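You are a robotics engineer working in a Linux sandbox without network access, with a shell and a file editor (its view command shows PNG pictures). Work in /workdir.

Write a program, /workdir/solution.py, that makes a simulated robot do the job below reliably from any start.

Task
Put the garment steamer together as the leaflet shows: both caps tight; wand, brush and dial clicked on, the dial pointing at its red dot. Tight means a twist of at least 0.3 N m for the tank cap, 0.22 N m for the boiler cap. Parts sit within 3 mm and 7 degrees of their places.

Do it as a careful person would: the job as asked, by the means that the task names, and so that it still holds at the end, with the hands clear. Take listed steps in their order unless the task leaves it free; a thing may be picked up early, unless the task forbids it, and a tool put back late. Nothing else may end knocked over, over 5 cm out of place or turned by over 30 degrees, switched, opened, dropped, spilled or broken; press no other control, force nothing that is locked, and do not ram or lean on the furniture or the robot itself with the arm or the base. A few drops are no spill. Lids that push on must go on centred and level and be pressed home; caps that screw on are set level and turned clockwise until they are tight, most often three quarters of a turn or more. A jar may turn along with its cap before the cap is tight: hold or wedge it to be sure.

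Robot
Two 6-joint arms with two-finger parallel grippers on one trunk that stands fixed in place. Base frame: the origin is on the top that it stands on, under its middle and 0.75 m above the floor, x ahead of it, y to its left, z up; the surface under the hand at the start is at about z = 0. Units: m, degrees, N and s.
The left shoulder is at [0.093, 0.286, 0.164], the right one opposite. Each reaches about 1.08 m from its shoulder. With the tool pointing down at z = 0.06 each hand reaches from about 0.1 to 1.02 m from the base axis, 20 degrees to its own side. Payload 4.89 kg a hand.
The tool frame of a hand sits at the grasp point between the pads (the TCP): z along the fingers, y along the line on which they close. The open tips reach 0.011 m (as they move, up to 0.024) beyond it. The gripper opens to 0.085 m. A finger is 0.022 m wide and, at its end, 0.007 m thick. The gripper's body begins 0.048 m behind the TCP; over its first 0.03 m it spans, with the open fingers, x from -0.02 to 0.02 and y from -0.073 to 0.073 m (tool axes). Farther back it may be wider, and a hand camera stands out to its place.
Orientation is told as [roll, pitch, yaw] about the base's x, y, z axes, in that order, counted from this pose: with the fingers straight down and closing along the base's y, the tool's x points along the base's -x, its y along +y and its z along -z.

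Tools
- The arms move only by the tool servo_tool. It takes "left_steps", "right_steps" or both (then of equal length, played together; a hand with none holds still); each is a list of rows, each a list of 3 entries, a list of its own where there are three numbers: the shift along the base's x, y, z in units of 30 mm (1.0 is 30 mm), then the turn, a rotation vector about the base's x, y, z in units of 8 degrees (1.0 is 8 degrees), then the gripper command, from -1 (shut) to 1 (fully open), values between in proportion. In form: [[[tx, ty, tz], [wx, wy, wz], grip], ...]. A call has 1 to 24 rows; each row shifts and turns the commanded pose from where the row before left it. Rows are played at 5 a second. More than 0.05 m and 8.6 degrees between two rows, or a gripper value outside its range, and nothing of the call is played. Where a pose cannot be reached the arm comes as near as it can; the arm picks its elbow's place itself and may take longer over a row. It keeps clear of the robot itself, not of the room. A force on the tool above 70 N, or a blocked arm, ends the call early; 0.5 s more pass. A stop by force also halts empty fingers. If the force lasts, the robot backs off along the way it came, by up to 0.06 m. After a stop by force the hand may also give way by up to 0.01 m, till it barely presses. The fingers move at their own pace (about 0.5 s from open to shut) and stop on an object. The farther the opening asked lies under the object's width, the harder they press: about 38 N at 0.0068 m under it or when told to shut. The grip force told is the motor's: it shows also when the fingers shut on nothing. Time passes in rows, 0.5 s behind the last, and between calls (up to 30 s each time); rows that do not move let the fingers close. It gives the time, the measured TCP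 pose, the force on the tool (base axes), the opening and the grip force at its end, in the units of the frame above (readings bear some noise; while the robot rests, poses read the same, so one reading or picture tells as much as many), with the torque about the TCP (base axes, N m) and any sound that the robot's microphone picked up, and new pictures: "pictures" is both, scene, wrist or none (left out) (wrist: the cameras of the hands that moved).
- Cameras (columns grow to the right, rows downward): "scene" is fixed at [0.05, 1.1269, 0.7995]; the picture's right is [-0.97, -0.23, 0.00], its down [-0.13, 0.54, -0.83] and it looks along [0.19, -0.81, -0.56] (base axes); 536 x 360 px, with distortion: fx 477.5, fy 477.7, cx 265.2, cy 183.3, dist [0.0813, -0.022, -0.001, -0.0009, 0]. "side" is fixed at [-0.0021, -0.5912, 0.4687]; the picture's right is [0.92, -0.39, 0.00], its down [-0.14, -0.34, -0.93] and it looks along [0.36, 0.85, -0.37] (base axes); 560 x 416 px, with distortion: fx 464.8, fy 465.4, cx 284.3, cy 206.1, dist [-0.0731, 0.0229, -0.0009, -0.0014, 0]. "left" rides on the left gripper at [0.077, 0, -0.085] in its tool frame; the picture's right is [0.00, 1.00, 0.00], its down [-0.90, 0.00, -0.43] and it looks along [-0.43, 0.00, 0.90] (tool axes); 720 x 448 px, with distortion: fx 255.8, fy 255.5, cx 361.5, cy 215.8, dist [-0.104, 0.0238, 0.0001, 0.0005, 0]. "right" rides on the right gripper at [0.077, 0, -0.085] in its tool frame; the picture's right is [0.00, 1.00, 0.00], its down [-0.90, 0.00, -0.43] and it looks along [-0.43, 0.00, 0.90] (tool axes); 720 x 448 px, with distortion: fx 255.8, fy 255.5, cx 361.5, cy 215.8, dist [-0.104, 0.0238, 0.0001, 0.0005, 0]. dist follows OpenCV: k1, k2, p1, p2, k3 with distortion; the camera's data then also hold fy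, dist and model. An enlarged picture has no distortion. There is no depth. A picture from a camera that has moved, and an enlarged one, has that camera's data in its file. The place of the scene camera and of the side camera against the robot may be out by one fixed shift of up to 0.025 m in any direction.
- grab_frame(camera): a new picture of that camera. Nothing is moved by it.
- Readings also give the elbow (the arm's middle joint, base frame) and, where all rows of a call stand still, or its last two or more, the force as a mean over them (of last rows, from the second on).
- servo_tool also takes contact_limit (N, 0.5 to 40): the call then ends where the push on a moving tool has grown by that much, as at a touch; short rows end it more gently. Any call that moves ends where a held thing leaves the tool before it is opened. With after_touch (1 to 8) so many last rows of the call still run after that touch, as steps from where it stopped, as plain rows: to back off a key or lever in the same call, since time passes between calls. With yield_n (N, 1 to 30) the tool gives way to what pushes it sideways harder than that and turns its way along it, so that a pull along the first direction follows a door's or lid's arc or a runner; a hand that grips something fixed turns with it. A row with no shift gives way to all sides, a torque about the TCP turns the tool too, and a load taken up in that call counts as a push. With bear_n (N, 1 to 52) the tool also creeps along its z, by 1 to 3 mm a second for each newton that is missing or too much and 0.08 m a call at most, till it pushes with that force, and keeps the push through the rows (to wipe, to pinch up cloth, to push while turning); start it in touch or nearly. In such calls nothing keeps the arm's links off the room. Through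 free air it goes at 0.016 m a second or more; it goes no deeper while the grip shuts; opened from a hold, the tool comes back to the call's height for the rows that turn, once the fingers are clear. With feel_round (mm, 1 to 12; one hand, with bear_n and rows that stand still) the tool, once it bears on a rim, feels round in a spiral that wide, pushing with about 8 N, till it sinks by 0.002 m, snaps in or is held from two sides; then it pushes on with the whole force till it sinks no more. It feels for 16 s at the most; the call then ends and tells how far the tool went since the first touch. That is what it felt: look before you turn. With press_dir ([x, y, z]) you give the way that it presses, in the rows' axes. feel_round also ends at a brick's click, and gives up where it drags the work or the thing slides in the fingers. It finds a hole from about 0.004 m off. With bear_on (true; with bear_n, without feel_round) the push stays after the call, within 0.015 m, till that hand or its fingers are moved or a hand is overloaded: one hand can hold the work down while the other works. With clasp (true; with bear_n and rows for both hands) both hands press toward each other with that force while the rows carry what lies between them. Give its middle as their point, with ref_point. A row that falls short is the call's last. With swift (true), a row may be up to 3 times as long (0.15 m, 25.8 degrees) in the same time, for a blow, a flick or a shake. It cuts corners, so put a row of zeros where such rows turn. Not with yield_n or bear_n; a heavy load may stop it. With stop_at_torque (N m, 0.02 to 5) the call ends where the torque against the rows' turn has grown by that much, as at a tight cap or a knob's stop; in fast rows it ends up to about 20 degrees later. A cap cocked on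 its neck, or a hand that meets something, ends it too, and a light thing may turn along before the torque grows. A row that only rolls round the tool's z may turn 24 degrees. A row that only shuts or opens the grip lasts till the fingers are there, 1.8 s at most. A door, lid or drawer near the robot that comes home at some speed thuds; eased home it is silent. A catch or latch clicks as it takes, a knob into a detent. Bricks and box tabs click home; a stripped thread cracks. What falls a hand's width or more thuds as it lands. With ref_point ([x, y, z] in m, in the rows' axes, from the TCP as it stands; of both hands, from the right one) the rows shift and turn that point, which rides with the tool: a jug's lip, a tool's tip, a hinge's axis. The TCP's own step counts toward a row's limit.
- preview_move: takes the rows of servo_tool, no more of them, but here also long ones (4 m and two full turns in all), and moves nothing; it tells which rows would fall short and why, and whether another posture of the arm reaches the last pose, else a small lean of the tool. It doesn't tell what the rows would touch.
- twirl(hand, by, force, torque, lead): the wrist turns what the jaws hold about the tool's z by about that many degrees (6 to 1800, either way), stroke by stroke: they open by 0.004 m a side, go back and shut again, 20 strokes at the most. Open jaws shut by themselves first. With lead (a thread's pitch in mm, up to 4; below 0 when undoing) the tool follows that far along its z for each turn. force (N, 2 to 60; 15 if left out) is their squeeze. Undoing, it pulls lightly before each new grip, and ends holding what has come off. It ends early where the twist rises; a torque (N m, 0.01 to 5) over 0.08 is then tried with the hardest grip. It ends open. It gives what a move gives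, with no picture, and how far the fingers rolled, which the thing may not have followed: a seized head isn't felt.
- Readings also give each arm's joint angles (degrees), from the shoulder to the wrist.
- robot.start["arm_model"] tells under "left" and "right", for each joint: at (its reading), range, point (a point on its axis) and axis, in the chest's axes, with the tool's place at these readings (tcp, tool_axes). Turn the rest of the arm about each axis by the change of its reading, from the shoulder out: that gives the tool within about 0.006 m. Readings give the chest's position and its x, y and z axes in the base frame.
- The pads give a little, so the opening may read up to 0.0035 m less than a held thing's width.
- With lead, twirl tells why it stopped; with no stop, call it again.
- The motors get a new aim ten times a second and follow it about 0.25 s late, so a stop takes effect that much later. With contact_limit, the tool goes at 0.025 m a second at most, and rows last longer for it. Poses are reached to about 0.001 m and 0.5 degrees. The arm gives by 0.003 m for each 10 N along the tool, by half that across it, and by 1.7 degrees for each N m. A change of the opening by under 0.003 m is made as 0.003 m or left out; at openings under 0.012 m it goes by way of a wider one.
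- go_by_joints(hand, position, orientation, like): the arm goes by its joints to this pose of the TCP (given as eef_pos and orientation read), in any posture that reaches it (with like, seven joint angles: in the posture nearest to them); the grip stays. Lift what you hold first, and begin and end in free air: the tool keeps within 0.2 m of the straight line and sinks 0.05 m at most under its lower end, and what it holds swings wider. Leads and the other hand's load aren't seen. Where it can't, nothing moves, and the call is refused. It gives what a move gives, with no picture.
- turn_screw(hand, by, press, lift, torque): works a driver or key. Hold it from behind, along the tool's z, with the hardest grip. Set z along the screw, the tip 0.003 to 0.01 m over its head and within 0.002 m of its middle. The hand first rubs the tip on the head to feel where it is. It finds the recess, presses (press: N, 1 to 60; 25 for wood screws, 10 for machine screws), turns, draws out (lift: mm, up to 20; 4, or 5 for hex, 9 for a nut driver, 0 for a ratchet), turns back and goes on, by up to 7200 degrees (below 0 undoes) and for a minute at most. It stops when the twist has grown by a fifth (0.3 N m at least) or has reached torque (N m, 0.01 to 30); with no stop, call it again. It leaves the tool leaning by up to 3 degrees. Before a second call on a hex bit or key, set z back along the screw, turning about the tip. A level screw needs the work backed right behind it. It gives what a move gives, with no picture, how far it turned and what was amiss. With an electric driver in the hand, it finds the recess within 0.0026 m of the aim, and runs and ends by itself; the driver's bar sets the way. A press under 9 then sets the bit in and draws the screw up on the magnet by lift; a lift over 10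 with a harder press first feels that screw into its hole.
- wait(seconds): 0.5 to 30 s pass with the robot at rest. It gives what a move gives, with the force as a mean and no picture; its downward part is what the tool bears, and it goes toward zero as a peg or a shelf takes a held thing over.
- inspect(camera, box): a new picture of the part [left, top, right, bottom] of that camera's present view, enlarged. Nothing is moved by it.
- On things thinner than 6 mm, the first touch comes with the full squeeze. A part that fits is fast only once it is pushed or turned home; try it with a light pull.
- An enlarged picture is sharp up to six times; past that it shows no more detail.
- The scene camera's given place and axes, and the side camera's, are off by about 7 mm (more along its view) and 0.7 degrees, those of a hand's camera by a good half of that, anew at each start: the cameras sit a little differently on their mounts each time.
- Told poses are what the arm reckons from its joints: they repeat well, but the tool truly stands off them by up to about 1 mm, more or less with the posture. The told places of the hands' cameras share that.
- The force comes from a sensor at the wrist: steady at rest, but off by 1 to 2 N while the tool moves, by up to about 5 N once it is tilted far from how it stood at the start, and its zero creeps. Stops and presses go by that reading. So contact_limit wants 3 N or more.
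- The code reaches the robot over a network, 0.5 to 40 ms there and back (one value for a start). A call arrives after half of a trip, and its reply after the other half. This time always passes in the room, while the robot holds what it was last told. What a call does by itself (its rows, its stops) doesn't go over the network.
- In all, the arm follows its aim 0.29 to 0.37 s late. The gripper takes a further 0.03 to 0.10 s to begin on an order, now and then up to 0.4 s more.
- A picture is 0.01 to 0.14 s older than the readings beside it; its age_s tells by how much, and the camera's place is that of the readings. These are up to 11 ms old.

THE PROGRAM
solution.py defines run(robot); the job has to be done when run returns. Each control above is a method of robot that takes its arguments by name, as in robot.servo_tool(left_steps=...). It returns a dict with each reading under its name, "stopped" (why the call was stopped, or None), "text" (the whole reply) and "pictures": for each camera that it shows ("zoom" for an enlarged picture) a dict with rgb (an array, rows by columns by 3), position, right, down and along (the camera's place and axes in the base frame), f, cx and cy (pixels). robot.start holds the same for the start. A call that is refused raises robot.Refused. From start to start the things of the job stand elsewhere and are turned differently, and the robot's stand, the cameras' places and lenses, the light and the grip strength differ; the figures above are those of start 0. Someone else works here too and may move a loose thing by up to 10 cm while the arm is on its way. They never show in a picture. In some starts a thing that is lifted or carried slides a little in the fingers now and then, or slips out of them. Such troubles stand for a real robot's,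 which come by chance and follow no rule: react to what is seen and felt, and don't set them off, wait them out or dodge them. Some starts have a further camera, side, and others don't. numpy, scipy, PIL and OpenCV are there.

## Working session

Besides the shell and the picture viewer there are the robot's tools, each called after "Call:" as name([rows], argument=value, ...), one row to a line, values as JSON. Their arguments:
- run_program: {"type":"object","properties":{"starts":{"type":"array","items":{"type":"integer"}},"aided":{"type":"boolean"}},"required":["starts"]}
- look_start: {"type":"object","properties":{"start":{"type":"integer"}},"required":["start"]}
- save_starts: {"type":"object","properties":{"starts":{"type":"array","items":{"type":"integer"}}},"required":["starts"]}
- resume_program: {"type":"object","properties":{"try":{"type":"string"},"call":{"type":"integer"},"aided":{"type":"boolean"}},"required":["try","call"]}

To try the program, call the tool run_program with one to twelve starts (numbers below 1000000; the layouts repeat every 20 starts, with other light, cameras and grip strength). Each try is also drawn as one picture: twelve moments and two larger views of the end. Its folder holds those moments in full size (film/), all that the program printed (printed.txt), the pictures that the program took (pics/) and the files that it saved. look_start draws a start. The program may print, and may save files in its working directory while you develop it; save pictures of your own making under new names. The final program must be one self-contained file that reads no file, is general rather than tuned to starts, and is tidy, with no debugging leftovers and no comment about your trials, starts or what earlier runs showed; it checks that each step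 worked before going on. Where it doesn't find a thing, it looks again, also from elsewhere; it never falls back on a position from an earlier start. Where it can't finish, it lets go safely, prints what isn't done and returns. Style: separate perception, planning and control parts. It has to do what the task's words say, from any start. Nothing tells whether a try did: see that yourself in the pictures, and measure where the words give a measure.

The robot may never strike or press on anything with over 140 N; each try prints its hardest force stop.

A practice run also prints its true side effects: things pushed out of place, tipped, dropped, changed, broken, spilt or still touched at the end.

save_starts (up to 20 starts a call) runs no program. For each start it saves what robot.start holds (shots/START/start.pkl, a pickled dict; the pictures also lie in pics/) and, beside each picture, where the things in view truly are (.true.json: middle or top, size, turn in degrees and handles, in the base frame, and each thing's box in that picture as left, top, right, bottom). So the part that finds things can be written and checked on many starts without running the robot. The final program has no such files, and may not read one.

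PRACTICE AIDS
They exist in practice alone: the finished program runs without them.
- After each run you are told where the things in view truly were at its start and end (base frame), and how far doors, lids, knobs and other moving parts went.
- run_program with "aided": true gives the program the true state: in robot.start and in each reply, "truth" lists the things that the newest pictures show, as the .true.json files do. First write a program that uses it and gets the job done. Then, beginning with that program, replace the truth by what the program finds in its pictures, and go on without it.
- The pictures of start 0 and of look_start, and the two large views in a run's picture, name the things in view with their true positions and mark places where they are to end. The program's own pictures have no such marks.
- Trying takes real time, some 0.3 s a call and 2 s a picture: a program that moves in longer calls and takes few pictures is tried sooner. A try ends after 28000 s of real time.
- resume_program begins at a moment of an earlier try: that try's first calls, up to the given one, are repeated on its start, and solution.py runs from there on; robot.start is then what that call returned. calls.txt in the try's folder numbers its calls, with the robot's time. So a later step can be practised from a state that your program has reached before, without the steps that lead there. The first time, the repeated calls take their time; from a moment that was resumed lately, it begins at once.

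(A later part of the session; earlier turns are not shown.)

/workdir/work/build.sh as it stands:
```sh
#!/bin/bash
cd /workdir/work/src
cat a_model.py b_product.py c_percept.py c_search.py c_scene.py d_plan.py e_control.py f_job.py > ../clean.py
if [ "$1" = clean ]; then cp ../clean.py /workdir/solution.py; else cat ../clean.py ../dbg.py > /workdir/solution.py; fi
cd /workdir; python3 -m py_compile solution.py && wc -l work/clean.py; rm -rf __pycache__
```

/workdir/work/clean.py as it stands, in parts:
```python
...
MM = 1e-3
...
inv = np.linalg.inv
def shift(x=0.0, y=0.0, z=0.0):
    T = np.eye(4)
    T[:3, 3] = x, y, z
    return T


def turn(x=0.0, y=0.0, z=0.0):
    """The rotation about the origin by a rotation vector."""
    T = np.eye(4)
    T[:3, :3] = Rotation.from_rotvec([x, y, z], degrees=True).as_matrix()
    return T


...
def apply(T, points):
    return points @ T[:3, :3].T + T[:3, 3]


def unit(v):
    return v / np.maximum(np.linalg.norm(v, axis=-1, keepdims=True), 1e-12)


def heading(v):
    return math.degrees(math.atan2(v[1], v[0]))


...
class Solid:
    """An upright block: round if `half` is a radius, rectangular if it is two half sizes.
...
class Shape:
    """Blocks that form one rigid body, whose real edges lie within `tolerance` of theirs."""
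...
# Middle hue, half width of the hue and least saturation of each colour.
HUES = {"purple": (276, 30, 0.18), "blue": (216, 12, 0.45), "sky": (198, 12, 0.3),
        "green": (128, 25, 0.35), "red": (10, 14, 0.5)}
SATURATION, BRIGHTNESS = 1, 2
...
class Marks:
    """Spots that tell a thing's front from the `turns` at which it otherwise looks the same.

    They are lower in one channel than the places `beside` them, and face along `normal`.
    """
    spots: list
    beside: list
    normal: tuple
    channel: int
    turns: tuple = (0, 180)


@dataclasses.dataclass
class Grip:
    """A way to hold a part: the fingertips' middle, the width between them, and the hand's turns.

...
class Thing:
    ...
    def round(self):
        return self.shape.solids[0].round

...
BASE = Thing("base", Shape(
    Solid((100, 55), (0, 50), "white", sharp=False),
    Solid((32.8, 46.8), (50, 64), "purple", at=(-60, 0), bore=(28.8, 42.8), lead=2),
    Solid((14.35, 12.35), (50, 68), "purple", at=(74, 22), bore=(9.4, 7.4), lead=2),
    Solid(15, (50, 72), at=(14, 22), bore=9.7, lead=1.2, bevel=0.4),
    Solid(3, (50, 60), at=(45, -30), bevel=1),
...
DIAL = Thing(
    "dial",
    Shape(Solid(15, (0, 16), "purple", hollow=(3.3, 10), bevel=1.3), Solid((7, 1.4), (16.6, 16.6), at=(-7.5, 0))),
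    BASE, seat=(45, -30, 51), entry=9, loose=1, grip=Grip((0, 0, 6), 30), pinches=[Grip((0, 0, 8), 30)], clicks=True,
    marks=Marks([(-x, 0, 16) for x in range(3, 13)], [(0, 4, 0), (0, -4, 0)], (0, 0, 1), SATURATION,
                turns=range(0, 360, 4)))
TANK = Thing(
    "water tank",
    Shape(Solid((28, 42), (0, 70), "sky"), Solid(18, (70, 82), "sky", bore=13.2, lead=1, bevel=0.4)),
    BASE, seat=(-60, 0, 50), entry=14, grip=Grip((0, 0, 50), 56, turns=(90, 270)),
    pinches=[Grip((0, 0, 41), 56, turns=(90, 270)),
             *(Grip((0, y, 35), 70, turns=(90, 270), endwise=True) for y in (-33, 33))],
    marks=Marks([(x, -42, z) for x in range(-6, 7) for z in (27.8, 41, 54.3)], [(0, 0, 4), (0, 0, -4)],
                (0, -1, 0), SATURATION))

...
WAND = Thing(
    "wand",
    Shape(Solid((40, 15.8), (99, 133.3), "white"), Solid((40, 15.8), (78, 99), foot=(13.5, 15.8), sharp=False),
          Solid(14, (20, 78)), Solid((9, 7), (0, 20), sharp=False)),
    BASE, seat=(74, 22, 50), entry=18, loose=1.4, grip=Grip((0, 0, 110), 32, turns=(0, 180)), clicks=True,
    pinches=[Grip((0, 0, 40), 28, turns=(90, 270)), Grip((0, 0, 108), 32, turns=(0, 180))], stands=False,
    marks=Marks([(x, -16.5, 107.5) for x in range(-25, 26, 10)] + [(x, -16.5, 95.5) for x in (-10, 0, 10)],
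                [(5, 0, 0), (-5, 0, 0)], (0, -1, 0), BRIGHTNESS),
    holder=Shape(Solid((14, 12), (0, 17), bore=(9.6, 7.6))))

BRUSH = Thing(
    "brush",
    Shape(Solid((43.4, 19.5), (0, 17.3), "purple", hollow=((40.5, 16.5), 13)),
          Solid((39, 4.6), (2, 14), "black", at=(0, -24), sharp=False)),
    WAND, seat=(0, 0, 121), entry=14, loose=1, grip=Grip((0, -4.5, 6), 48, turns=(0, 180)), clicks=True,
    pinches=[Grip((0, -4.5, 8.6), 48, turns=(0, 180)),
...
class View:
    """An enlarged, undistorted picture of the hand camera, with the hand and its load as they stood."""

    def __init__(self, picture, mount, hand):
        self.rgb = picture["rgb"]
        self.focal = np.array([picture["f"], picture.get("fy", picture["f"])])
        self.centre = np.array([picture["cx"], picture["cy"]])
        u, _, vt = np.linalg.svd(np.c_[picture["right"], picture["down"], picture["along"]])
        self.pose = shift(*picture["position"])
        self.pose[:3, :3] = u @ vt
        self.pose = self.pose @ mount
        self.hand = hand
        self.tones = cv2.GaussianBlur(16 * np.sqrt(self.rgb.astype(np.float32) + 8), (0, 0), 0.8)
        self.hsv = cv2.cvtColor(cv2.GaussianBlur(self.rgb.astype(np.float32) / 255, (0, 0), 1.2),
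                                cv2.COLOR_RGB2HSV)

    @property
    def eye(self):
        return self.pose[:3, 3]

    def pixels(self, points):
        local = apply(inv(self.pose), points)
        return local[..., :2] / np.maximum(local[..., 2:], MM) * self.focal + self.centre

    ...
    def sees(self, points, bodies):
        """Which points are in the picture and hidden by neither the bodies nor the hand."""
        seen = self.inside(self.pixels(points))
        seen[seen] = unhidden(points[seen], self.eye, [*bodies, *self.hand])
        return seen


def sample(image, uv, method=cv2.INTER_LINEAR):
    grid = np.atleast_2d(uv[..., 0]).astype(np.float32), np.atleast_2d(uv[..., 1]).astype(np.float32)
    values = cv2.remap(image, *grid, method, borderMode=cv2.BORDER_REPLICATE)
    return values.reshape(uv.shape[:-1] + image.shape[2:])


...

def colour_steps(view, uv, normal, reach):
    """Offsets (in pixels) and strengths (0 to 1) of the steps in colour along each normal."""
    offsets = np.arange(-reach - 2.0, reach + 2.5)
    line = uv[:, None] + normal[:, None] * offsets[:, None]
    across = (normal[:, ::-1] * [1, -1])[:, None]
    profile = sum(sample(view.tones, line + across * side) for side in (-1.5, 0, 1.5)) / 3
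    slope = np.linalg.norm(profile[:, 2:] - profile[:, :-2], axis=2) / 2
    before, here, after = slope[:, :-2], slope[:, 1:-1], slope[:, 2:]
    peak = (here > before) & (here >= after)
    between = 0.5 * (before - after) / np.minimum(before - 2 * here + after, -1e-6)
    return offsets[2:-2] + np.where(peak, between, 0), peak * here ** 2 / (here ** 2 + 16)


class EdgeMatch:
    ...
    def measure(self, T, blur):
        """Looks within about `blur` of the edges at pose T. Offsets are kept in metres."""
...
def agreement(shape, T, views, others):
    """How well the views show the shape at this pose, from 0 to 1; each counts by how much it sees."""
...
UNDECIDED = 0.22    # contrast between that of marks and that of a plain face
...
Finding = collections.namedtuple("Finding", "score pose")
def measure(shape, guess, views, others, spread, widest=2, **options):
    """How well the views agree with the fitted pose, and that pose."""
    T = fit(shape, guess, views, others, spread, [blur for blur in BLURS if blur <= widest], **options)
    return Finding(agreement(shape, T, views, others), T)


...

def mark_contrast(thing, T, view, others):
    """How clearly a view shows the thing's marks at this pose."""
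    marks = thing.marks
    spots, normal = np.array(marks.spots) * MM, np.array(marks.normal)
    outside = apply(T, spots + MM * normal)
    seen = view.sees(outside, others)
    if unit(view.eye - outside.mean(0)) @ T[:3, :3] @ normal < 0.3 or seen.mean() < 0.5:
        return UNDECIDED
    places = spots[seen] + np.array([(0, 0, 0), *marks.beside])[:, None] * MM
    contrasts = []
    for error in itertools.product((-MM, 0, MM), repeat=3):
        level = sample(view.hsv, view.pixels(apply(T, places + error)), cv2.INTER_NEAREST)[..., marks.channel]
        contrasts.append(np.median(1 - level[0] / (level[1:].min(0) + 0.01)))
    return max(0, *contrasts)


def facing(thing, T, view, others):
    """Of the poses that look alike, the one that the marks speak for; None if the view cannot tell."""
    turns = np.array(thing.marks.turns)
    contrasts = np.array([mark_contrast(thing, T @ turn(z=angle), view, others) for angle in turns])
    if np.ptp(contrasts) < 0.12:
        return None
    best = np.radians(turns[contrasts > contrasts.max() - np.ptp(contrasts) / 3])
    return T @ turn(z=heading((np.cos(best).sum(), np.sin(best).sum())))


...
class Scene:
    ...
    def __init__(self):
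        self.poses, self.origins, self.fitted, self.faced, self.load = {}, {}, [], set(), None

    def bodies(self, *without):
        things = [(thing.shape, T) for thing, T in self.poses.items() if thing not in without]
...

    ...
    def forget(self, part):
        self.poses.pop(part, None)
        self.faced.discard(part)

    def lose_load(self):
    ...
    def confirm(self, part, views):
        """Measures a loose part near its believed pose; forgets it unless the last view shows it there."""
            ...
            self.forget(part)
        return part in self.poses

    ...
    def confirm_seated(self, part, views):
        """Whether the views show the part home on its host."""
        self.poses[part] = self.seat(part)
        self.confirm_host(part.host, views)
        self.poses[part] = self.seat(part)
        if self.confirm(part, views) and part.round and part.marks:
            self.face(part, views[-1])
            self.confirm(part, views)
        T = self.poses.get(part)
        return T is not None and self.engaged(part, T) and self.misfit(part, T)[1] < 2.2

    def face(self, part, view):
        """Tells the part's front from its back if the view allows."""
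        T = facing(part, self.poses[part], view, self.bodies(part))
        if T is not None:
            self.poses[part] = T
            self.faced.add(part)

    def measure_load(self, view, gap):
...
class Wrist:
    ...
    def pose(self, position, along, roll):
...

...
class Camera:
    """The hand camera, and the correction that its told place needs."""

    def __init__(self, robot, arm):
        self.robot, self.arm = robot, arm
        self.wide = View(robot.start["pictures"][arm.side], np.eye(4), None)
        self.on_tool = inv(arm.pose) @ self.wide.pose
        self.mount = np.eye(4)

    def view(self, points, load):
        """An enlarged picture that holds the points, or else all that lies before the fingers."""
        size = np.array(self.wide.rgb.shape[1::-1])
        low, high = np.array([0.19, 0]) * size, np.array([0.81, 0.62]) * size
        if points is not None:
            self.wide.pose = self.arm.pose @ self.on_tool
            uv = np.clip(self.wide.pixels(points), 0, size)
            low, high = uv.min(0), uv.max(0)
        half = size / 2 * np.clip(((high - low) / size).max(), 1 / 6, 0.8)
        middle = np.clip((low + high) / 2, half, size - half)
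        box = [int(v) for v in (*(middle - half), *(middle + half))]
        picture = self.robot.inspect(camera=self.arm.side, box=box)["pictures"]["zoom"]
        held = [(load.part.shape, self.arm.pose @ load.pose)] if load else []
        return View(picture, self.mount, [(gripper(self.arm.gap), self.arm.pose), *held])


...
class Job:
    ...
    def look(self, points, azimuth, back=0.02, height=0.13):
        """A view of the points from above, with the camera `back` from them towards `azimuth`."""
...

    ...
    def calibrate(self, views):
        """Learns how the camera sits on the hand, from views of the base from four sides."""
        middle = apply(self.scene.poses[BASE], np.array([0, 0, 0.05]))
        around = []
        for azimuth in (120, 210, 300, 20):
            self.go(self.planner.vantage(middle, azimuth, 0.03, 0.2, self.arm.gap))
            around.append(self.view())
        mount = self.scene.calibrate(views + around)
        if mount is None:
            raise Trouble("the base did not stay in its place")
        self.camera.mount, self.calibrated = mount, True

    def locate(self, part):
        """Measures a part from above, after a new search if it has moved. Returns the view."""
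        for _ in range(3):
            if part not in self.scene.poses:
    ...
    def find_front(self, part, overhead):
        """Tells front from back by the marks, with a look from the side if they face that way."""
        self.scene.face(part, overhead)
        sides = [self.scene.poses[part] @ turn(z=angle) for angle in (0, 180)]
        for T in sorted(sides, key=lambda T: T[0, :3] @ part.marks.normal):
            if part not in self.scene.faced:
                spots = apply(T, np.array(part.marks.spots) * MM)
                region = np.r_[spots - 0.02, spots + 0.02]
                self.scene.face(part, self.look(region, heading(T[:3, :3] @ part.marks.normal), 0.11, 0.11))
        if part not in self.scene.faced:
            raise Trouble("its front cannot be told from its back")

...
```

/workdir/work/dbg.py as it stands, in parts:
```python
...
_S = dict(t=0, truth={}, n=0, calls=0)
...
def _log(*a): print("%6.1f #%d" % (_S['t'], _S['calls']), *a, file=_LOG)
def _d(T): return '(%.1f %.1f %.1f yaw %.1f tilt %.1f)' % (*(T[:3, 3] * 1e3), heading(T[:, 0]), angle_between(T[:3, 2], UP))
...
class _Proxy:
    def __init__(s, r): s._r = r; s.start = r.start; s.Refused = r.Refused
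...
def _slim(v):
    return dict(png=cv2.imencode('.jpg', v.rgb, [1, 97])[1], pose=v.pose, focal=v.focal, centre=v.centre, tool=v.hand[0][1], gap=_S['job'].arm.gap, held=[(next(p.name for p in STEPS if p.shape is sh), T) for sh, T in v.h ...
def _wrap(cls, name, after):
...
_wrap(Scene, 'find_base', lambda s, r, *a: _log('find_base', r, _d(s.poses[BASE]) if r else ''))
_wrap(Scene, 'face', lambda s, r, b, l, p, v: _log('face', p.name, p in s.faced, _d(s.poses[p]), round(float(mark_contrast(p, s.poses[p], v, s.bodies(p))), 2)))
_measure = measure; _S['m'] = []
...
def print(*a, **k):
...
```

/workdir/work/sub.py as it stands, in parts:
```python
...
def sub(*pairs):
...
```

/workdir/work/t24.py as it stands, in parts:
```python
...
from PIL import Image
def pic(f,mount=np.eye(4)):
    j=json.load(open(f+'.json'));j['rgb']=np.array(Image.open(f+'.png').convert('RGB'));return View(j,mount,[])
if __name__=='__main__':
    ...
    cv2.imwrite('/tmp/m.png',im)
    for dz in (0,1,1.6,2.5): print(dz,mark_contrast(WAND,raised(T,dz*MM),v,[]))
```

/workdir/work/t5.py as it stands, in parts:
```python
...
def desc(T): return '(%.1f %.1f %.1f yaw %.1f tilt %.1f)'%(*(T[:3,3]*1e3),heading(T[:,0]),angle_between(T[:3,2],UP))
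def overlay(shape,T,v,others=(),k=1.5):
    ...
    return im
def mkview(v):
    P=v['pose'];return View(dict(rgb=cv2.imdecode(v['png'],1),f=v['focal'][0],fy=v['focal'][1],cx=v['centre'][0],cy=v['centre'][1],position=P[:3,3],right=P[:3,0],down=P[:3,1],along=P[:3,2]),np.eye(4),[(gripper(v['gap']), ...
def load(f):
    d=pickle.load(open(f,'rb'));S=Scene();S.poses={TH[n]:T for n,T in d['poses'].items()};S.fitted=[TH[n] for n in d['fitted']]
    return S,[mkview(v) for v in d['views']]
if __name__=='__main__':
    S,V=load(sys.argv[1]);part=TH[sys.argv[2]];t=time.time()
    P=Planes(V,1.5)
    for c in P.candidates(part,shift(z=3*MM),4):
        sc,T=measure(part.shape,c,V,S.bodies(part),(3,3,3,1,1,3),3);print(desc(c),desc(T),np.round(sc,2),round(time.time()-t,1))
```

View /tmp/m.png

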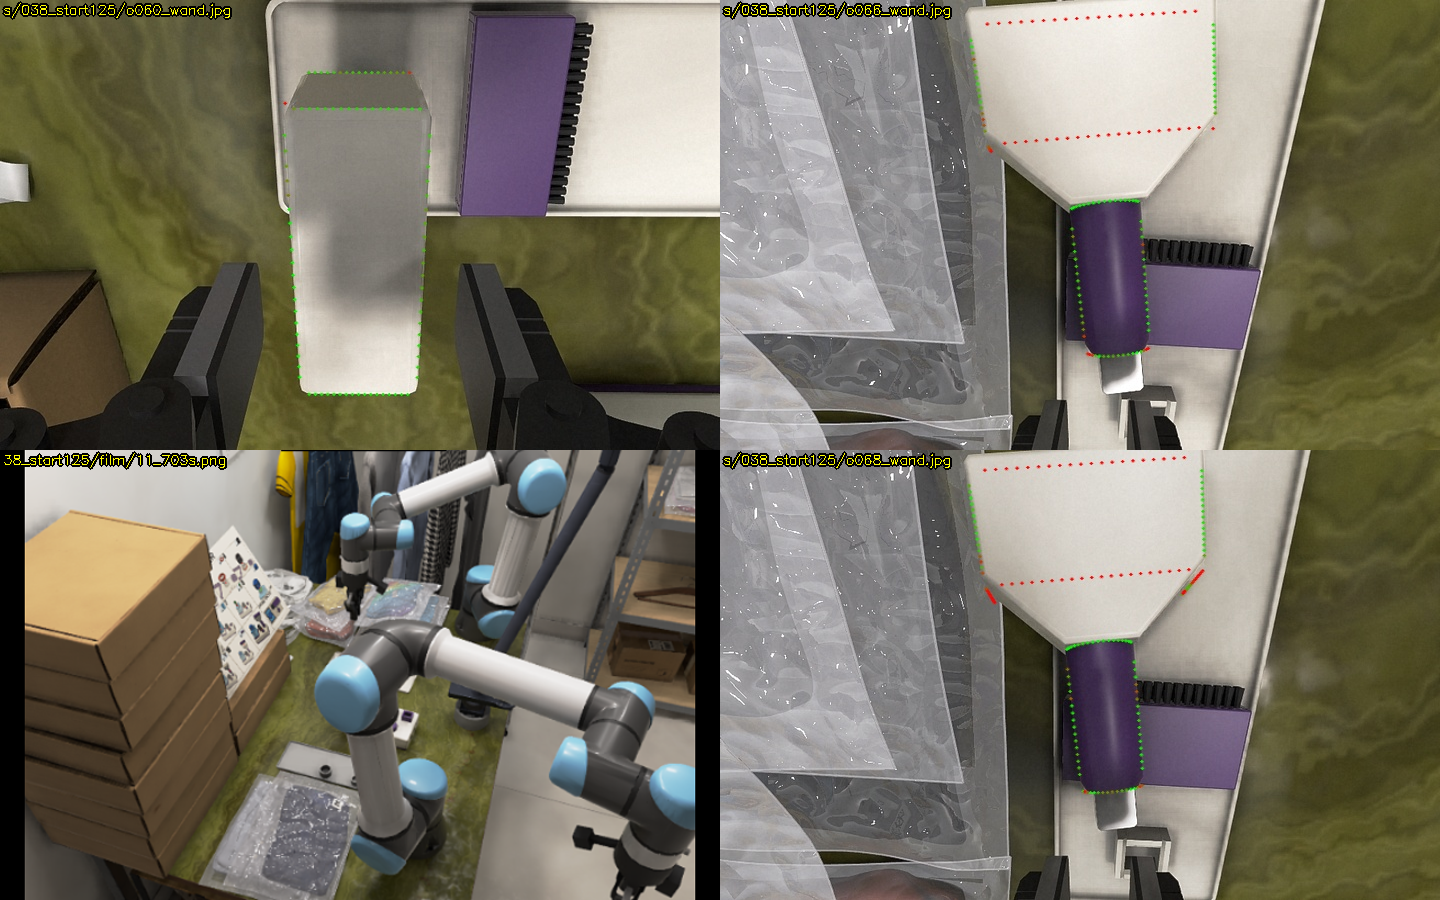

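```bash
cd /workdir/work; cat sub.py; cat t10.py; cat drop.py; cat bdrop.sh; ls *.pkl
```

```text
import glob
def sub(*pairs):
    F={p:open(p).read() for p in glob.glob('/workdir/work/src/*.py')}
    for a,b in pairs:
        hits=[p for p in F for _ in range(F[p].count(a))]
        assert len(hits)==1,(a,hits)
        F[hits[0]]=F[hits[0]].replace(a,b)
    for p,s in F.items(): open(p,'w').write(s)
import sys
sel=sys.argv[1:];sys.argv=sys.argv[:1]
exec(open('/workdir/work/t5.py').read().split("if __name__")[0])
import pickle
start=pickle.load(open('/workdir/shots/18/start.pkl','rb'))
W=Wrist(start,'right')
ORIG={TRAP:(245,328),RING:(219,-90),BOILER_CAP:(287,-90),DIAL:(211,282),TANK:(415,300),FILTER:(330,326),TANK_CAP:(285,280),WAND:(427,-90),BRUSH:(358,-90)}
def scene_for(part,rng):
    S=Scene();S.poses[BASE]=shift(rng.uniform(.2,.32),rng.uniform(.07,.13))@turn(z=rng.uniform(0,360))
    for p in STEPS:
        T=shift(ORIG[p][0]*MM,ORIG[p][1]*MM,4*MM)@turn(z=-90)
        if STEPS.index(p)<=STEPS.index(part): S.origins[p]=T
        if STEPS.index(p)<STEPS.index(part): S.fitted.append(p);S.poses[p]=S.seat(p)
        else: S.poses[p]=T
    return S
def case(part,k,seed):
    rng=np.random.default_rng(seed);S=scene_for(part,rng);P=Planner(S,W);rest=part.rests[k]
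    while True:
        T=shift(rng.uniform(.17,.48),rng.uniform(-.05,.25))@turn(z=rng.uniform(0,360))@shift(*-apply(rest,part.shape.middle)[:2])@rest
        if P._room(apply(raised(T,.012),part.shape.skin),part)>.004: break
    S.poses[part]=T;return S,P
for part in STEPS:
    if not part.pinches or (sel and part.name not in sel): continue
    for k,rest in enumerate(part.rests):
        if k==0 or (part.round and k>2) or (k==1 and not part.stands): continue
        out=[];t=time.time()
        for seed in range(8):
            S,P=case(part,k,seed);seq=''
            for i in range(4):
                h=P.hold(part,shift(.3,0,.2)@DOWN)
                if h is None: seq+='X';break
                if h.rest is None: seq+='f' if h.grip is part.grip else 'F%d'%(h.depth*1e3);break
                L=P.landing(h,S.poses[part]);seq+='u' if tilt(L)<1 else 's';S.poses[part]=L
            out.append(seq)
        print(part.name,k,'up',rest[2,:3].round(2),out,'%.0fs'%(time.time()-t),flush=True)

# ---- practice-only: drop parts on the way ----
_go = Job.go
def _state(job):
    s = job.scene
    _pk.dump(dict(poses={t.name: T for t, T in s.poses.items()}, origins={t.name: T for t, T in s.origins.items()}, fitted=[t.name for t in s.fitted], faced=[t.name for t in s.faced], mount=job.camera.mount, start={k: v for k, v in job.arm.robot.start.items() if k != 'truth'}, opening=job.arm.opening), open('state_%d.pkl' % _S['calls'], 'wb'))
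def go(self, goal):
    if 'rng' not in _S:
        _S['rng'] = np.random.default_rng(int(self.arm.robot.start['pictures']['right']['rgb'].sum()))
        _S['drops'] = [str(n) for n in _S['rng'].choice(DROPS, NDROPS, replace=False)]
    load = self.scene.load
    if load and load.part.name in _S['drops']:
        _S['drops'].remove(load.part.name)
        way = self.planner.route(self.arm.aim, goal, self.arm.gap)
        a = self.arm.aim
        if np.linalg.norm((way[0] - a)[:2, 3]) < 0.003: a = way.pop(0); self.arm.move(a)
        self.arm.move(self.arm.wrist.between(a, way[0], [_S['rng'].uniform(.1, 1)])[0])
        shut = self.arm.opening
        self.arm.set_opening((load.grip.width + 3) * MM); self.arm.set_opening(shut)
        _state(self); print('DROPPED', load.part.name, _d(self.arm.pose @ load.pose))
        self.check_grip()
    return _go(self, goal)
Job.go = go
_hold = Planner.hold
def hold(self, part, *a):
    t = _time.time(); h = _hold(self, part, *a); T = self.scene.poses[part]
    if h is None or h.grip is not part.grip: _log('hold', part.name, _d(T), None if h is None else ('lean %.0f rest %s depth %.0f' % (180 - tilt(h.tool_at(T)), None if h.rest is None else round(tilt(h.rest)), h.depth / MM)), '%.0fs' % (_time.time() - t))
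    return h
Planner.hold = hold
def _resume(robot, f):
    d = _pk.load(open(f, 'rb')); TH = {t.name: t for t in (BASE, *STEPS)}; P = _Proxy(robot); P.start = d['start']
    job = Job(P); s = job.scene; job.arm._read(robot.start); job.arm.opening = d['opening']
    s.poses = {TH[n]: T for n, T in d['poses'].items()}; s.origins = {TH[n]: T for n, T in d['origins'].items()}
    s.fitted = [TH[n] for n in d['fitted']]; job.camera.mount = d['mount']; job.calibrated = True; _S['rng'] = 0; _S['drops'] = []
    try:
        for part in STEPS[len(s.fitted):][:NSTEPS]: job.persist(job.install, part); _print(part.name, 'fitted')
    except Trouble as t: print('Stopped', t)
    except Exception: _log(_tb.format_exc()); raise
    job.withdraw()
#!/bin/bash
# bdrop.sh "list of names" n      or   bdrop.sh resume RUN CALL [nsteps]
cd /workdir/work; ./build.sh
cat drop.py >> ../solution.py
if [ "$1" = resume ]; then echo "NSTEPS=${4:-1}
def run(robot): _resume(robot,'/workdir/runs/$2/state_$3.pkl')" >> ../solution.py; else echo "DROPS=$1; NDROPS=$2" >> ../solution.py; fils: cannot access '*.pkl': No such file or directory
```

```bash
cd /workdir/work; python3 - <<'EOF'
from sub import sub
sub(
('''HUES = {"purple": (276, 30, 0.18), "blue": (216, 12, 0.45), "sky": (198, 12, 0.3),
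        "green": (128, 25, 0.35), "red": (10, 14, 0.5)}''',
'''HUES = {"purple": (282, 38, 0.18), "blue": (218, 12, 0.45), "sky": (205, 12, 0.3),
        "green": (135, 25, 0.3), "red": (10, 14, 0.5)}'''),
('''    def __init__(self, picture, mount, hand):
''','''    def __init__(self, picture, mount, tint, hand):
'''),
('''        self.hsv = cv2.cvtColor(cv2.GaussianBlur(self.rgb.astype(np.float32) / 255, (0, 0), 1.2),
                                cv2.COLOR_RGB2HSV)
''','''        self.balance(tint)

    def balance(self, tint):
        """Takes out the tint that the light and the camera give to white things."""
        rgb = np.minimum(self.rgb / (255 * tint), 1 / tint.max()).astype(np.float32)
        self.hsv = cv2.cvtColor(cv2.GaussianBlur(rgb, (0, 0), 1.2), cv2.COLOR_RGB2HSV)
'''),
('''def colour_steps(view''','''def tint_of(shape, T, views):
    """The colour in which the shape's white faces show; its mean is 1."""
    skin = apply(T, shape.skin[shape.paint == "white"][::7])
    colours = np.concatenate([sample(view.rgb, view.pixels(skin))[view.sees(skin, [(shape, T)])] for view in views])
    return np.median((colours + 1.0) / (colours.mean(1, keepdims=True) + 1), axis=0)


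def colour_steps(view'''),
('''        self.wide = View(robot.start["pictures"][arm.side], np.eye(4), None)
        self.on_tool = inv(arm.pose) @ self.wide.pose
        self.mount = np.eye(4)
''','''        self.mount, self.tint = np.eye(4), np.ones(3)
        self.wide = View(robot.start["pictures"][arm.side], self.mount, self.tint, None)
        self.on_tool = inv(arm.pose) @ self.wide.pose
'''),
('''    """The hand camera, and the correction that its told place needs."""''','''    """The hand camera, with the corrections that its told place and its colours need."""'''),
('return View(picture, self.mount, [(gripper','return View(picture, self.mount, self.tint, [(gripper'),
('''        """Learns how the camera sits on the hand, from views of the base from four sides."""''',
 '''        """Learns how the camera sits on the hand and how it shows white, from views of the base from four sides."""'''),
('''        self.camera.mount, self.calibrated = mount, True
''','''        self.camera.mount, self.calibrated = mount, True
        self.camera.tint = tint_of(BASE.shape, self.scene.poses[BASE], around)
        for view in views:
            view.balance(self.camera.tint)
'''),
# marks
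('''    They are lower in one channel than the places `beside` them, and face along `normal`.
    """''','''    They are lower in one channel than the places `beside` them, face along `normal`, and are looked for
    within `slack` of their places.
    """'''),
('''    turns: tuple = (0, 180)


@dataclasses.dataclass
class Grip''','''    turns: tuple = (0, 180)
    slack: int = 1


@dataclasses.dataclass
class Grip'''),
('''                (0, -1, 0), SATURATION))''','''                (0, -1, 0), SATURATION, slack=2))'''),
('''(0, -1, 0), BRIGHTNESS),
    holder''','''(0, -1, 0), BRIGHTNESS, slack=3),
    holder'''),
('''def mark_contrast(thing, T, view, others):
    """How clearly a view shows the thing's marks at this pose."""
    marks = thing.marks
    spots, normal = np.array(marks.spots) * MM, np.array(marks.normal)
    outside = apply(T, spots + MM * normal)
    seen = view.sees(outside, others)
    if unit(view.eye - outside.mean(0)) @ T[:3, :3] @ normal < 0.3 or seen.mean() < 0.5:
        return UNDECIDED
    places = spots[seen] + np.array([(0, 0, 0), *marks.beside])[:, None] * MM
    contrasts = []
    for error in itertools.product((-MM, 0, MM), repeat=3):
        level = sample(view.hsv, view.pixels(apply(T, places + error)), cv2.INTER_NEAREST)[..., marks.channel]
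        contrasts.append(np.median(1 - level[0] / (level[1:].min(0) + 0.01)))
    return max(0, *contrasts)


def facing(thing, T, view, others):
    """Of the poses that look alike, the one that the marks speak for; None if the view cannot tell."""
    turns = np.array(thing.marks.turns)
    contrasts = np.array([mark_contrast(thing, T @ turn(z=angle), view, others) for angle in turns])
    if np.ptp(contrasts) < 0.12:
        return None
    best = np.radians(turns[contrasts > contrasts.max() - np.ptp(contrasts) / 3])
    return T @ turn(z=heading((np.cos(best).sum(), np.sin(best).sum())))
''','''def mark_contrast(marks, T, views, others):
    """How clearly the views show the marks of a thing at this pose."""
    spots, normal = np.array(marks.spots) * MM, np.array(marks.normal)
    outside = apply(T, spots + MM * normal)
    errors = np.array(list(itertools.product(range(-marks.slack, marks.slack + 1), repeat=3)))[:, None] * MM
    contrasts = []
    for view in views:
        seen = view.sees(outside, others)
        if unit(view.eye - outside.mean(0)) @ T[:3, :3] @ normal > 0.3 and seen.mean() >= 0.5:
            places = (apply(T, spots[seen] + errors + step) for step in np.array([(0, 0, 0), *marks.beside]) * MM)
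            mark, *ground = (sample(view.hsv, view.pixels(p), cv2.INTER_NEAREST)[..., marks.channel] for p in places)
            contrasts.append(np.median(1 - mark / (np.min(ground, axis=0) + 0.01), axis=1).max(initial=0))
    return max(contrasts, default=UNDECIDED)


def facing(marks, T, views, others):
    """Of the poses that look alike, the one that the marks speak for, with their contrast; 0 if none stands out."""
    turns = np.array(marks.turns)
    contrasts = np.array([mark_contrast(marks, T @ turn(z=angle), views, others) for angle in turns])
    if np.ptp(contrasts) < 0.12:
        return Finding(0, T)
    best = np.radians(turns[contrasts > contrasts.max() - np.ptp(contrasts) / 3])
    return Finding(contrasts.max(), T @ turn(z=heading((np.cos(best).sum(), np.sin(best).sum()))))
'''),
('self.poses, self.origins, self.fitted, self.faced, self.load = {}, {}, [], set(), None','self.poses, self.origins, self.fitted, self.load = {}, {}, [], None'),
('''        self.poses.pop(part, None)
        self.faced.discard(part)
''','''        self.poses.pop(part, None)
'''),
('self.face(part, views[-1])','self.face(part, views[-1:])'),
('''    def face(self, part, view):
        """Tells the part's front from its back if the view allows."""
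        T = facing(part, self.poses[part], view, self.bodies(part))
        if T is not None:
            self.poses[part] = T
            self.faced.add(part)
''','''    def face(self, part, views):
        """Tells the part's front from its back if the views allow; returns how clearly they show its marks."""
        contrast, self.poses[part] = facing(part.marks, self.poses[part], views, self.bodies(part))
        return contrast
'''),
('''        """Tells front from back by the marks, with a look from the side if they face that way."""
        self.scene.face(part, overhead)
        sides = [self.scene.poses[part] @ turn(z=angle) for angle in (0, 180)]
        for T in sorted(sides, key=lambda T: T[0, :3] @ part.marks.normal):
            if part not in self.scene.faced:
                spots = apply(T, np.array(part.marks.spots) * MM)
                region = np.r_[spots - 0.02, spots + 0.02]
                self.scene.face(part, self.look(region, heading(T[:3, :3] @ part.marks.normal), 0.11, 0.11))
        if part not in self.scene.faced:
''','''        """Tells front from back, with looks from the sides until one shows the marks."""
        views, sides = [overhead], [self.scene.poses[part] @ turn(z=angle) for angle in (0, 180)]
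        for T in sorted(sides, key=lambda T: T[0, :3] @ part.marks.normal):
            if self.scene.face(part, views) > UNDECIDED:
                return
            spots = apply(T, np.array(part.marks.spots) * MM)
            region = np.r_[spots - 0.02, spots + 0.02]
            views.append(self.look(region, heading(T[:3, :3] @ part.marks.normal), 0.11, 0.11))
        if not self.scene.face(part, views):
'''),
)
s=open('dbg.py').read()
s=s.replace("return dict(png=","return dict(tint=_S['job'].camera.tint, png=")
s=s.replace("""_wrap(Scene, 'face', lambda s, r, b, l, p, v: _log('face', p.name, p in s.faced, _d(s.poses[p]), round(float(mark_contrast(p, s.poses[p], v, s.bodies(p))), 2)))""",
"""def _face(s, r, before, load, p, views):
    _S['n'] += 1; _pk.dump(dict(views=[_slim(v) for v in views], poses={t.name: T for t, T in before.items()}, fitted=[t.name for t in s.fitted]), open('c%03d.pkl' % _S['n'], 'wb'))
    _log('face', p.name, _d(s.poses[p]), 'c%d' % _S['n'], 'contrast %.2f back %.2f' % (r, mark_contrast(p.marks, s.poses[p] @ turn(z=180), views, s.bodies(p))))
_wrap(Scene, 'face', _face)""")
open('dbg.py','w').write(s)
s=open('t5.py').read()
s=s.replace("along=P[:3,2]),np.eye(4),[","along=P[:3,2]),np.eye(4),v.get('tint',TINT[0]),[").replace("def mkview","TINT=[np.ones(3)]\ndef mkview")
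s=s.replace("def load(f):\n","""def load(f):
    import os
    if 'tint' not in pickle.load(open(f,'rb'))['views'][0] and os.path.dirname(f) not in TINTS:
        d=pickle.load(open(os.path.dirname(f)+'/survey001.pkl','rb'));TINT[0]=np.ones(3)
        TINTS[os.path.dirname(f)]=tint_of(BASE.shape,d['poses']['base'],[mkview(v) for v in d['views']])
    TINT[0]=TINTS.get(os.path.dirname(f))
""").replace("TINT=[","TINTS={};TINT=[")
open('t5.py','w').write(s)
s=open('drop.py').read().replace(" faced=[t.name for t in s.faced],"," tint=job.camera.tint,").replace("job.camera.mount = d['mount'];","job.camera.mount = d['mount']; job.camera.tint = d.get('tint', np.ones(3));")
open('drop.py','w').write(s)
EOF
./build.sh; sed -i 's/return View(j,mount,\[\])/return View(j,mount,tint,[])/; s/def pic(f,mount=np.eye(4))/def pic(f,mount=np.eye(4),tint=np.ones(3))/; s/mark_contrast(WAND,raised(T,dz\*MM),v,\[\])/mark_contrast(WAND.marks,raised(T,dz*MM),[v],[])/' t24.py; python3 t24.py
python3 - <<'EOF'
import sys;sys.argv=['x']
from t5 import *
for n in (30,36,38):
    S,V=load('../runs/038_start119/c%03d.pkl'%n);print(TINT[0].round(2),S.confirm(DIAL,V),[round(agreement(DIAL.shape,S.poses[DIAL],[v],S.bodies(DIAL)),2) for v in V])
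EOF
```

```text
1689 work/clean.py
  35.8 #27 calibrate (322.9 102.7 0.0 yaw 71.1 tilt 0.0) ([-0.2, 2.6, -4.7], [0.17, -0.28, 0.55])

0 0.74406505
1 0.74406505
1.6 0.74146426
2.5 0.7392382
[1.13 1.01 0.87] True [np.float64(0.84), np.float64(0.67)]
[1.13 1.01 0.87] True [np.float64(0.71)]
[1.13 1.01 0.87] True [np.float64(0.67), np.float64(0.66)]
```

```bash
cd /workdir/work; cat > t25.py <<'EOF'
from t5 import *
import glob,re
R=collections.defaultdict(list)
for d in sorted(sum([glob.glob(a) for a in sys.argv[1:]],[])):
    if '121' in d: continue
    for f in sorted(glob.glob(d+'/c*.pkl'))[30:]:
        raw=pickle.load(open(f,'rb'))
        if 'water tank' not in raw['fitted']: continue
        S,V=load(f);v=V[-1]
        for p in (TANK,WAND,BRUSH):
            if p in S.fitted:
                for k,a in (('front',0),('back',180)):
                    c=mark_contrast(p.marks,S.poses[p]@turn(z=a),[v],S.bodies(p))
                    if c!=UNDECIDED: R[p.name,k].append((round(float(c),2),f[12:]))
for k,r in R.items():
    r.sort();print(k,len(r),np.percentile([x[0] for x in r],[0,10,50,90,100]).round(2),r[:3] if k[1]=='front' else r[-3:])
EOF
python3 t25.py '../runs/038_*' '../runs/034_*'
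```

```text
(no output)
```

```bash
cd /workdir/work; sed -i "s/if p in S.fitted:/if p in S.poses and (p in S.fitted or p is WAND):/; s/\[30:\]//" t25.py; python3 - <<'EOF'
import sys;sys.argv=['x']
from t5 import *
import glob
for f in sorted(glob.glob('../runs/038_start120/c*.pkl'))[-30:]:
    S,V=load(f);v=V[-1];o=[]
    for p in (TANK,WAND):
        if p in S.fitted:
            for a in (0,180):
                T=S.poses[p]@turn(z=a);sp=apply(T,np.array(p.marks.spots)*MM+MM*np.array(p.marks.normal))
                o.append('%s %.2f %.1f'%(p.name[:4],unit(v.eye-sp.mean(0))@T[:3,:3]@p.marks.normal,v.sees(sp,S.bodies(p)).mean()))
    if o:print(f[-8:],o)
EOF
```

```text
c043.pkl ['wate 0.47 0.0', 'wate -0.67 0.0']
c044.pkl ['wate 0.35 0.0', 'wate -0.62 0.0']
c046.pkl ['wate -0.23 1.0', 'wate -0.25 1.0']
c048.pkl ['wate -0.47 0.0', 'wate 0.15 0.0']
c049.pkl ['wate -0.55 0.3', 'wate 0.18 0.0']
c050.pkl ['wate -0.55 0.3', 'wate 0.18 0.0']
c051.pkl ['wate 0.29 0.0', 'wate -0.56 0.0']
c052.pkl ['wate 0.14 0.0', 'wate -0.52 0.0']
c054.pkl ['wate -0.23 1.0', 'wate -0.22 1.0']
c056.pkl ['wate 0.15 1.0', 'wate -0.52 0.0']
c057.pkl ['wate -0.51 0.0', 'wate 0.13 1.0']
c058.pkl ['wate -0.51 0.0', 'wate 0.13 1.0']
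c059.pkl ['wate -0.40 0.0', 'wate 0.05 0.7']
c060.pkl ['wate -0.52 0.0', 'wate 0.24 0.0']
c062.pkl ['wate -0.22 0.0', 'wate -0.07 0.0']
c064.pkl ['wate -0.21 0.0', 'wate -0.07 0.0']
c065.pkl ['wate -0.21 0.7', 'wate -0.07 0.8']
c066.pkl ['wate -0.20 0.7', 'wate -0.07 0.8']
c067.pkl ['wate -0.62 0.0', 'wate 0.30 0.0', 'wand -0.37 0.0', 'wand 0.24 0.0']
c068.pkl ['wate -0.83 0.0', 'wate 0.63 0.0', 'wand -0.48 0.0', 'wand 0.38 0.0']
c070.pkl ['wate -0.23 0.0', 'wate -0.08 0.0', 'wand -0.10 1.0', 'wand -0.11 1.0']
c072.pkl ['wate -0.19 0.7', 'wate -0.09 0.0', 'wand -0.07 0.0', 'wand -0.13 0.0']
c073.pkl ['wate -0.19 1.0', 'wate -0.08 0.5', 'wand -0.07 0.0', 'wand -0.13 0.0']
c074.pkl ['wate -0.19 1.0', 'wate -0.09 0.5', 'wand -0.06 0.0', 'wand -0.13 0.0']
```

```bash
cd /workdir/work; cat > t25.py <<'EOF'
from t5 import *
import glob,re
R=collections.defaultdict(list)
for d in sorted(sum([glob.glob(a) for a in sys.argv[1:]],[])):
    if '121' in d: continue
    txt=open(d+'/log.txt').read()
    for p in (TANK,WAND):
        m=re.search(r'face %s True \(([-\d.]+) ([-\d.]+) ([-\d.]+) yaw ([-\d.]+)'%p.name,txt)
        if not m: continue
        T=shift(*[float(m[i])*MM for i in(1,2,3)])@turn(z=float(m[4]))
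        S,V=load(d+'/survey001.pkl')
        for v in V:
            for k,a in (('front',0),('back',180)):
                c=mark_contrast(p.marks,T@turn(z=a),[v],[])
                if c!=UNDECIDED: R[p.name,k].append((round(float(c),2),d[12:]))
for k,r in R.items():
    r.sort();print(k,len(r),np.percentile([x[0] for x in r],[0,10,50,90,100]).round(2),r[:3] if k[1]=='front' else r[-3:])
S,V=load('../runs/038_start125/c068.pkl');S.confirm(WAND,V);print([mark_contrast(WAND.marks,S.poses[WAND]@turn(z=a),V,[]) for a in (0,180)])
EOF
python3 t25.py '../runs/038_*' '../runs/034_*'
```

```text
('water tank', 'front') 43 [0.01 0.03 0.08 0.13 0.2 ] [(0.01, 'start111'), (0.02, 'start110'), (0.02, 'start112')]
('wand', 'front') 60 [0.13 0.22 0.29 0.41 0.45] [(0.13, 'start120'), (0.19, 'start120'), (0.2, 'start110')]
[0.22, np.float32(0.0053153634)]
```

```bash
cd /workdir/work; cat > t26.py <<'EOF'
from t5 import *
import glob,re
A=WAND.shape
B=Shape(Solid((40, 15.8), (99, 133.3), "white"), Solid((40, 15.8), (78, 99), foot=(13.5, 15.8)),
          Solid((39, 16.6), (97, 101), sharp=False),
          Solid(14, (20, 78), "purple"), Solid((9, 7), (0, 20), sharp=False))
if __name__=='__main__':
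    ims=[]
    S,V=load('../runs/038_start125/c068.pkl');WAND.shape=B;S.confirm(WAND,V);T=S.poses[WAND];print(desc(T),apply(T,B.middle),agreement(B,T,V,S.bodies(WAND)));ims.append(overlay(B,T,V[0],S.bodies(WAND),1.1))
    S,V=load('../runs/038_start125/survey065.pkl');print([round(agreement(B,T,[v],S.bodies(WAND)),2) for v in V])
    for v in V[-3:]:
        u=v.pixels(apply(T,B.middle));im=overlay(B,T,v,S.bodies(WAND),2.2);x,y=np.clip((u*2.2-[396,246]).astype(int),0,[792,492]);ims.append(im[y:y+493,x:x+792])
    ims=[cv2.resize(i,(792,493)) for i in ims]
    cv2.imwrite('/tmp/m.png',np.r_[np.concatenate(ims[:2],1),np.concatenate(ims[2:],1)])
EOF
python3 t26.py
```

```text
(403.7 -112.4 44.7 yaw -85.2 tilt 101.1) [ 0.33863941 -0.1193259   0.03193222] 0.4911394458926366
[np.float64(0.05), 0.0, np.float64(0.27), np.float64(0.31), np.float64(0.42), np.float64(0.48)]
```

View /tmp/m.png

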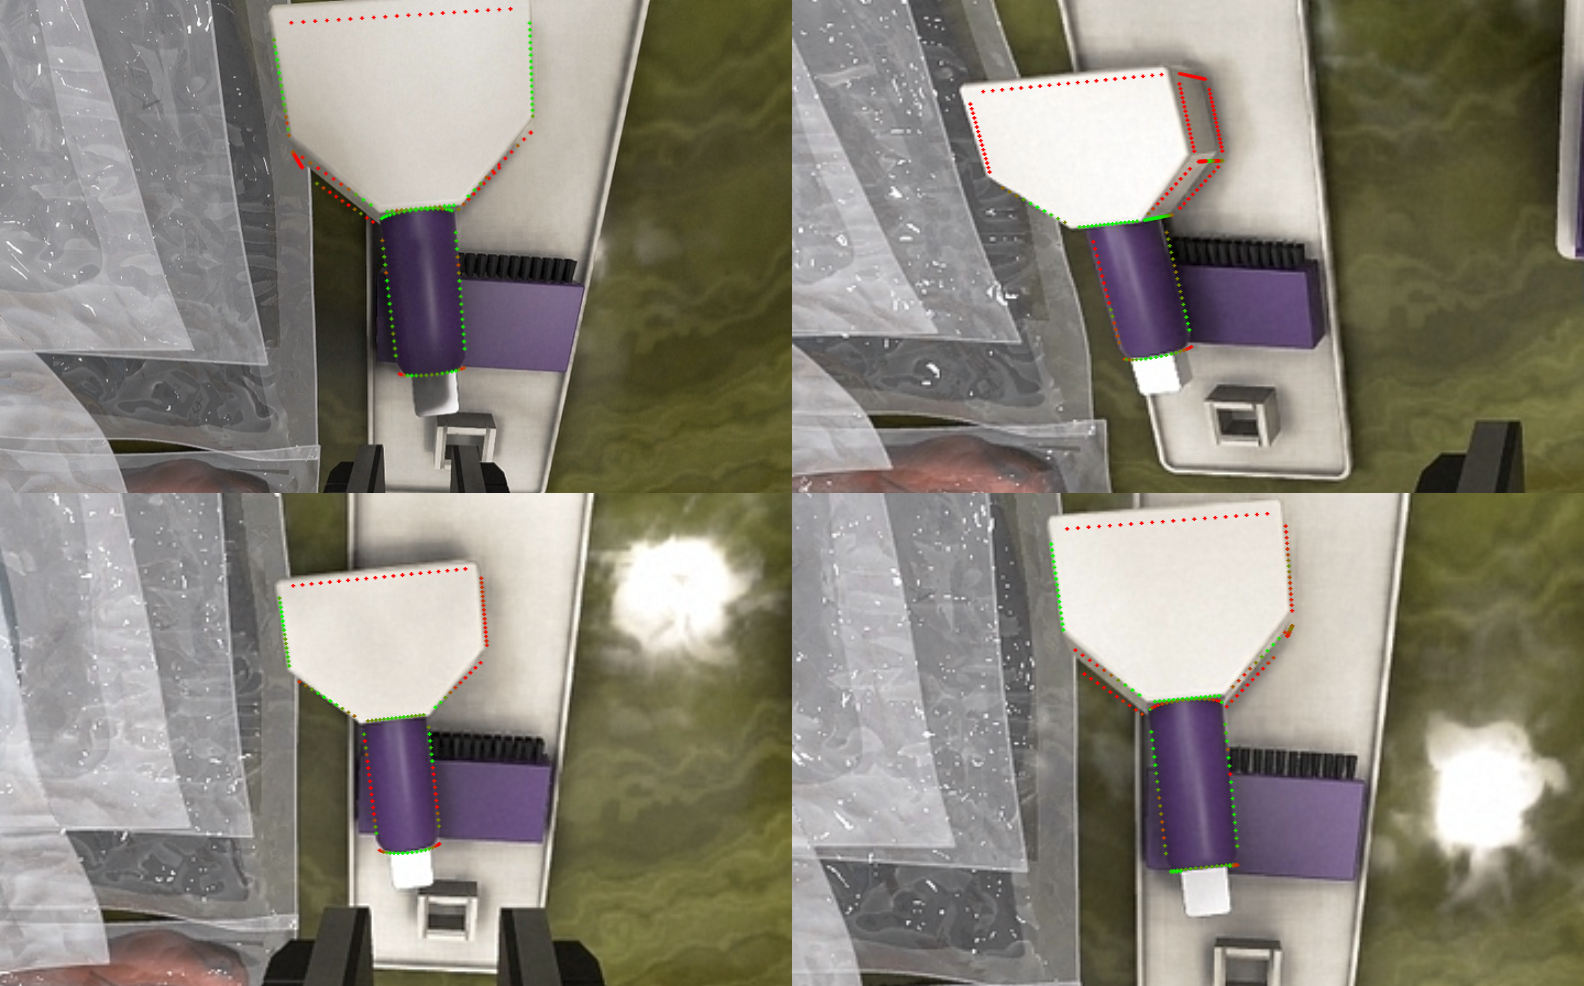

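```bash
cd /workdir/work; cat > t27.py <<'EOF'
from t26 import *
S,V1=load('../runs/038_start125/c068.pkl');T=S.poses[WAND];S,V=load('../runs/038_start125/survey064.pkl');V=V+V1
for i in range(3):
    sc,T=measure(B,T,V,S.bodies(WAND),(4,4,4,8,8,5),4);print(sc,desc(T),apply(T,B.middle),T[2,:3].round(2))
sc=[round(float(agreement(B,T,[v],S.bodies(WAND))),2) for v in V];print(sc)
ims=[overlay(B,T,V1[0],S.bodies(WAND),1.1)]
for v in [V[3],V[5],V[7]]:
    u=v.pixels(apply(T,B.middle));im=overlay(B,T,v,S.bodies(WAND),2.6);x,y=np.clip((u*2.6-[396,246]).astype(int),0,[1080,670]);ims.append(im[y:y+493,x:x+792])
ims=[cv2.resize(i,(792,493)) for i in ims]
cv2.imwrite('/tmp/m.png',np.r_[np.concatenate(ims[:2],1),np.concatenate(ims[2:],1)])
pickle.dump(T,open('/tmp/wand125.pkl','wb'))
EOF
python3 t27.py
```

```text
0.4626139240336201 (403.4 -113.1 41.6 yaw -85.3 tilt 96.0) [ 0.33736337 -0.11929204  0.03464219] [ 0.11  0.99 -0.1 ]
0.46224222415320226 (403.4 -113.1 41.6 yaw -85.3 tilt 96.0) [ 0.33735717 -0.11929048  0.03466866] [ 0.11  0.99 -0.1 ]
0.46262675947079157 (403.4 -113.1 41.6 yaw -85.3 tilt 96.0) [ 0.33735907 -0.11928972  0.03466543] [ 0.11  0.99 -0.1 ]
[0.0, 0.0, 0.41, 0.46, 0.33, 0.53, 0.53, 0.38, 0.53, 0.47, 0.0, 0.0, 0.47]
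```

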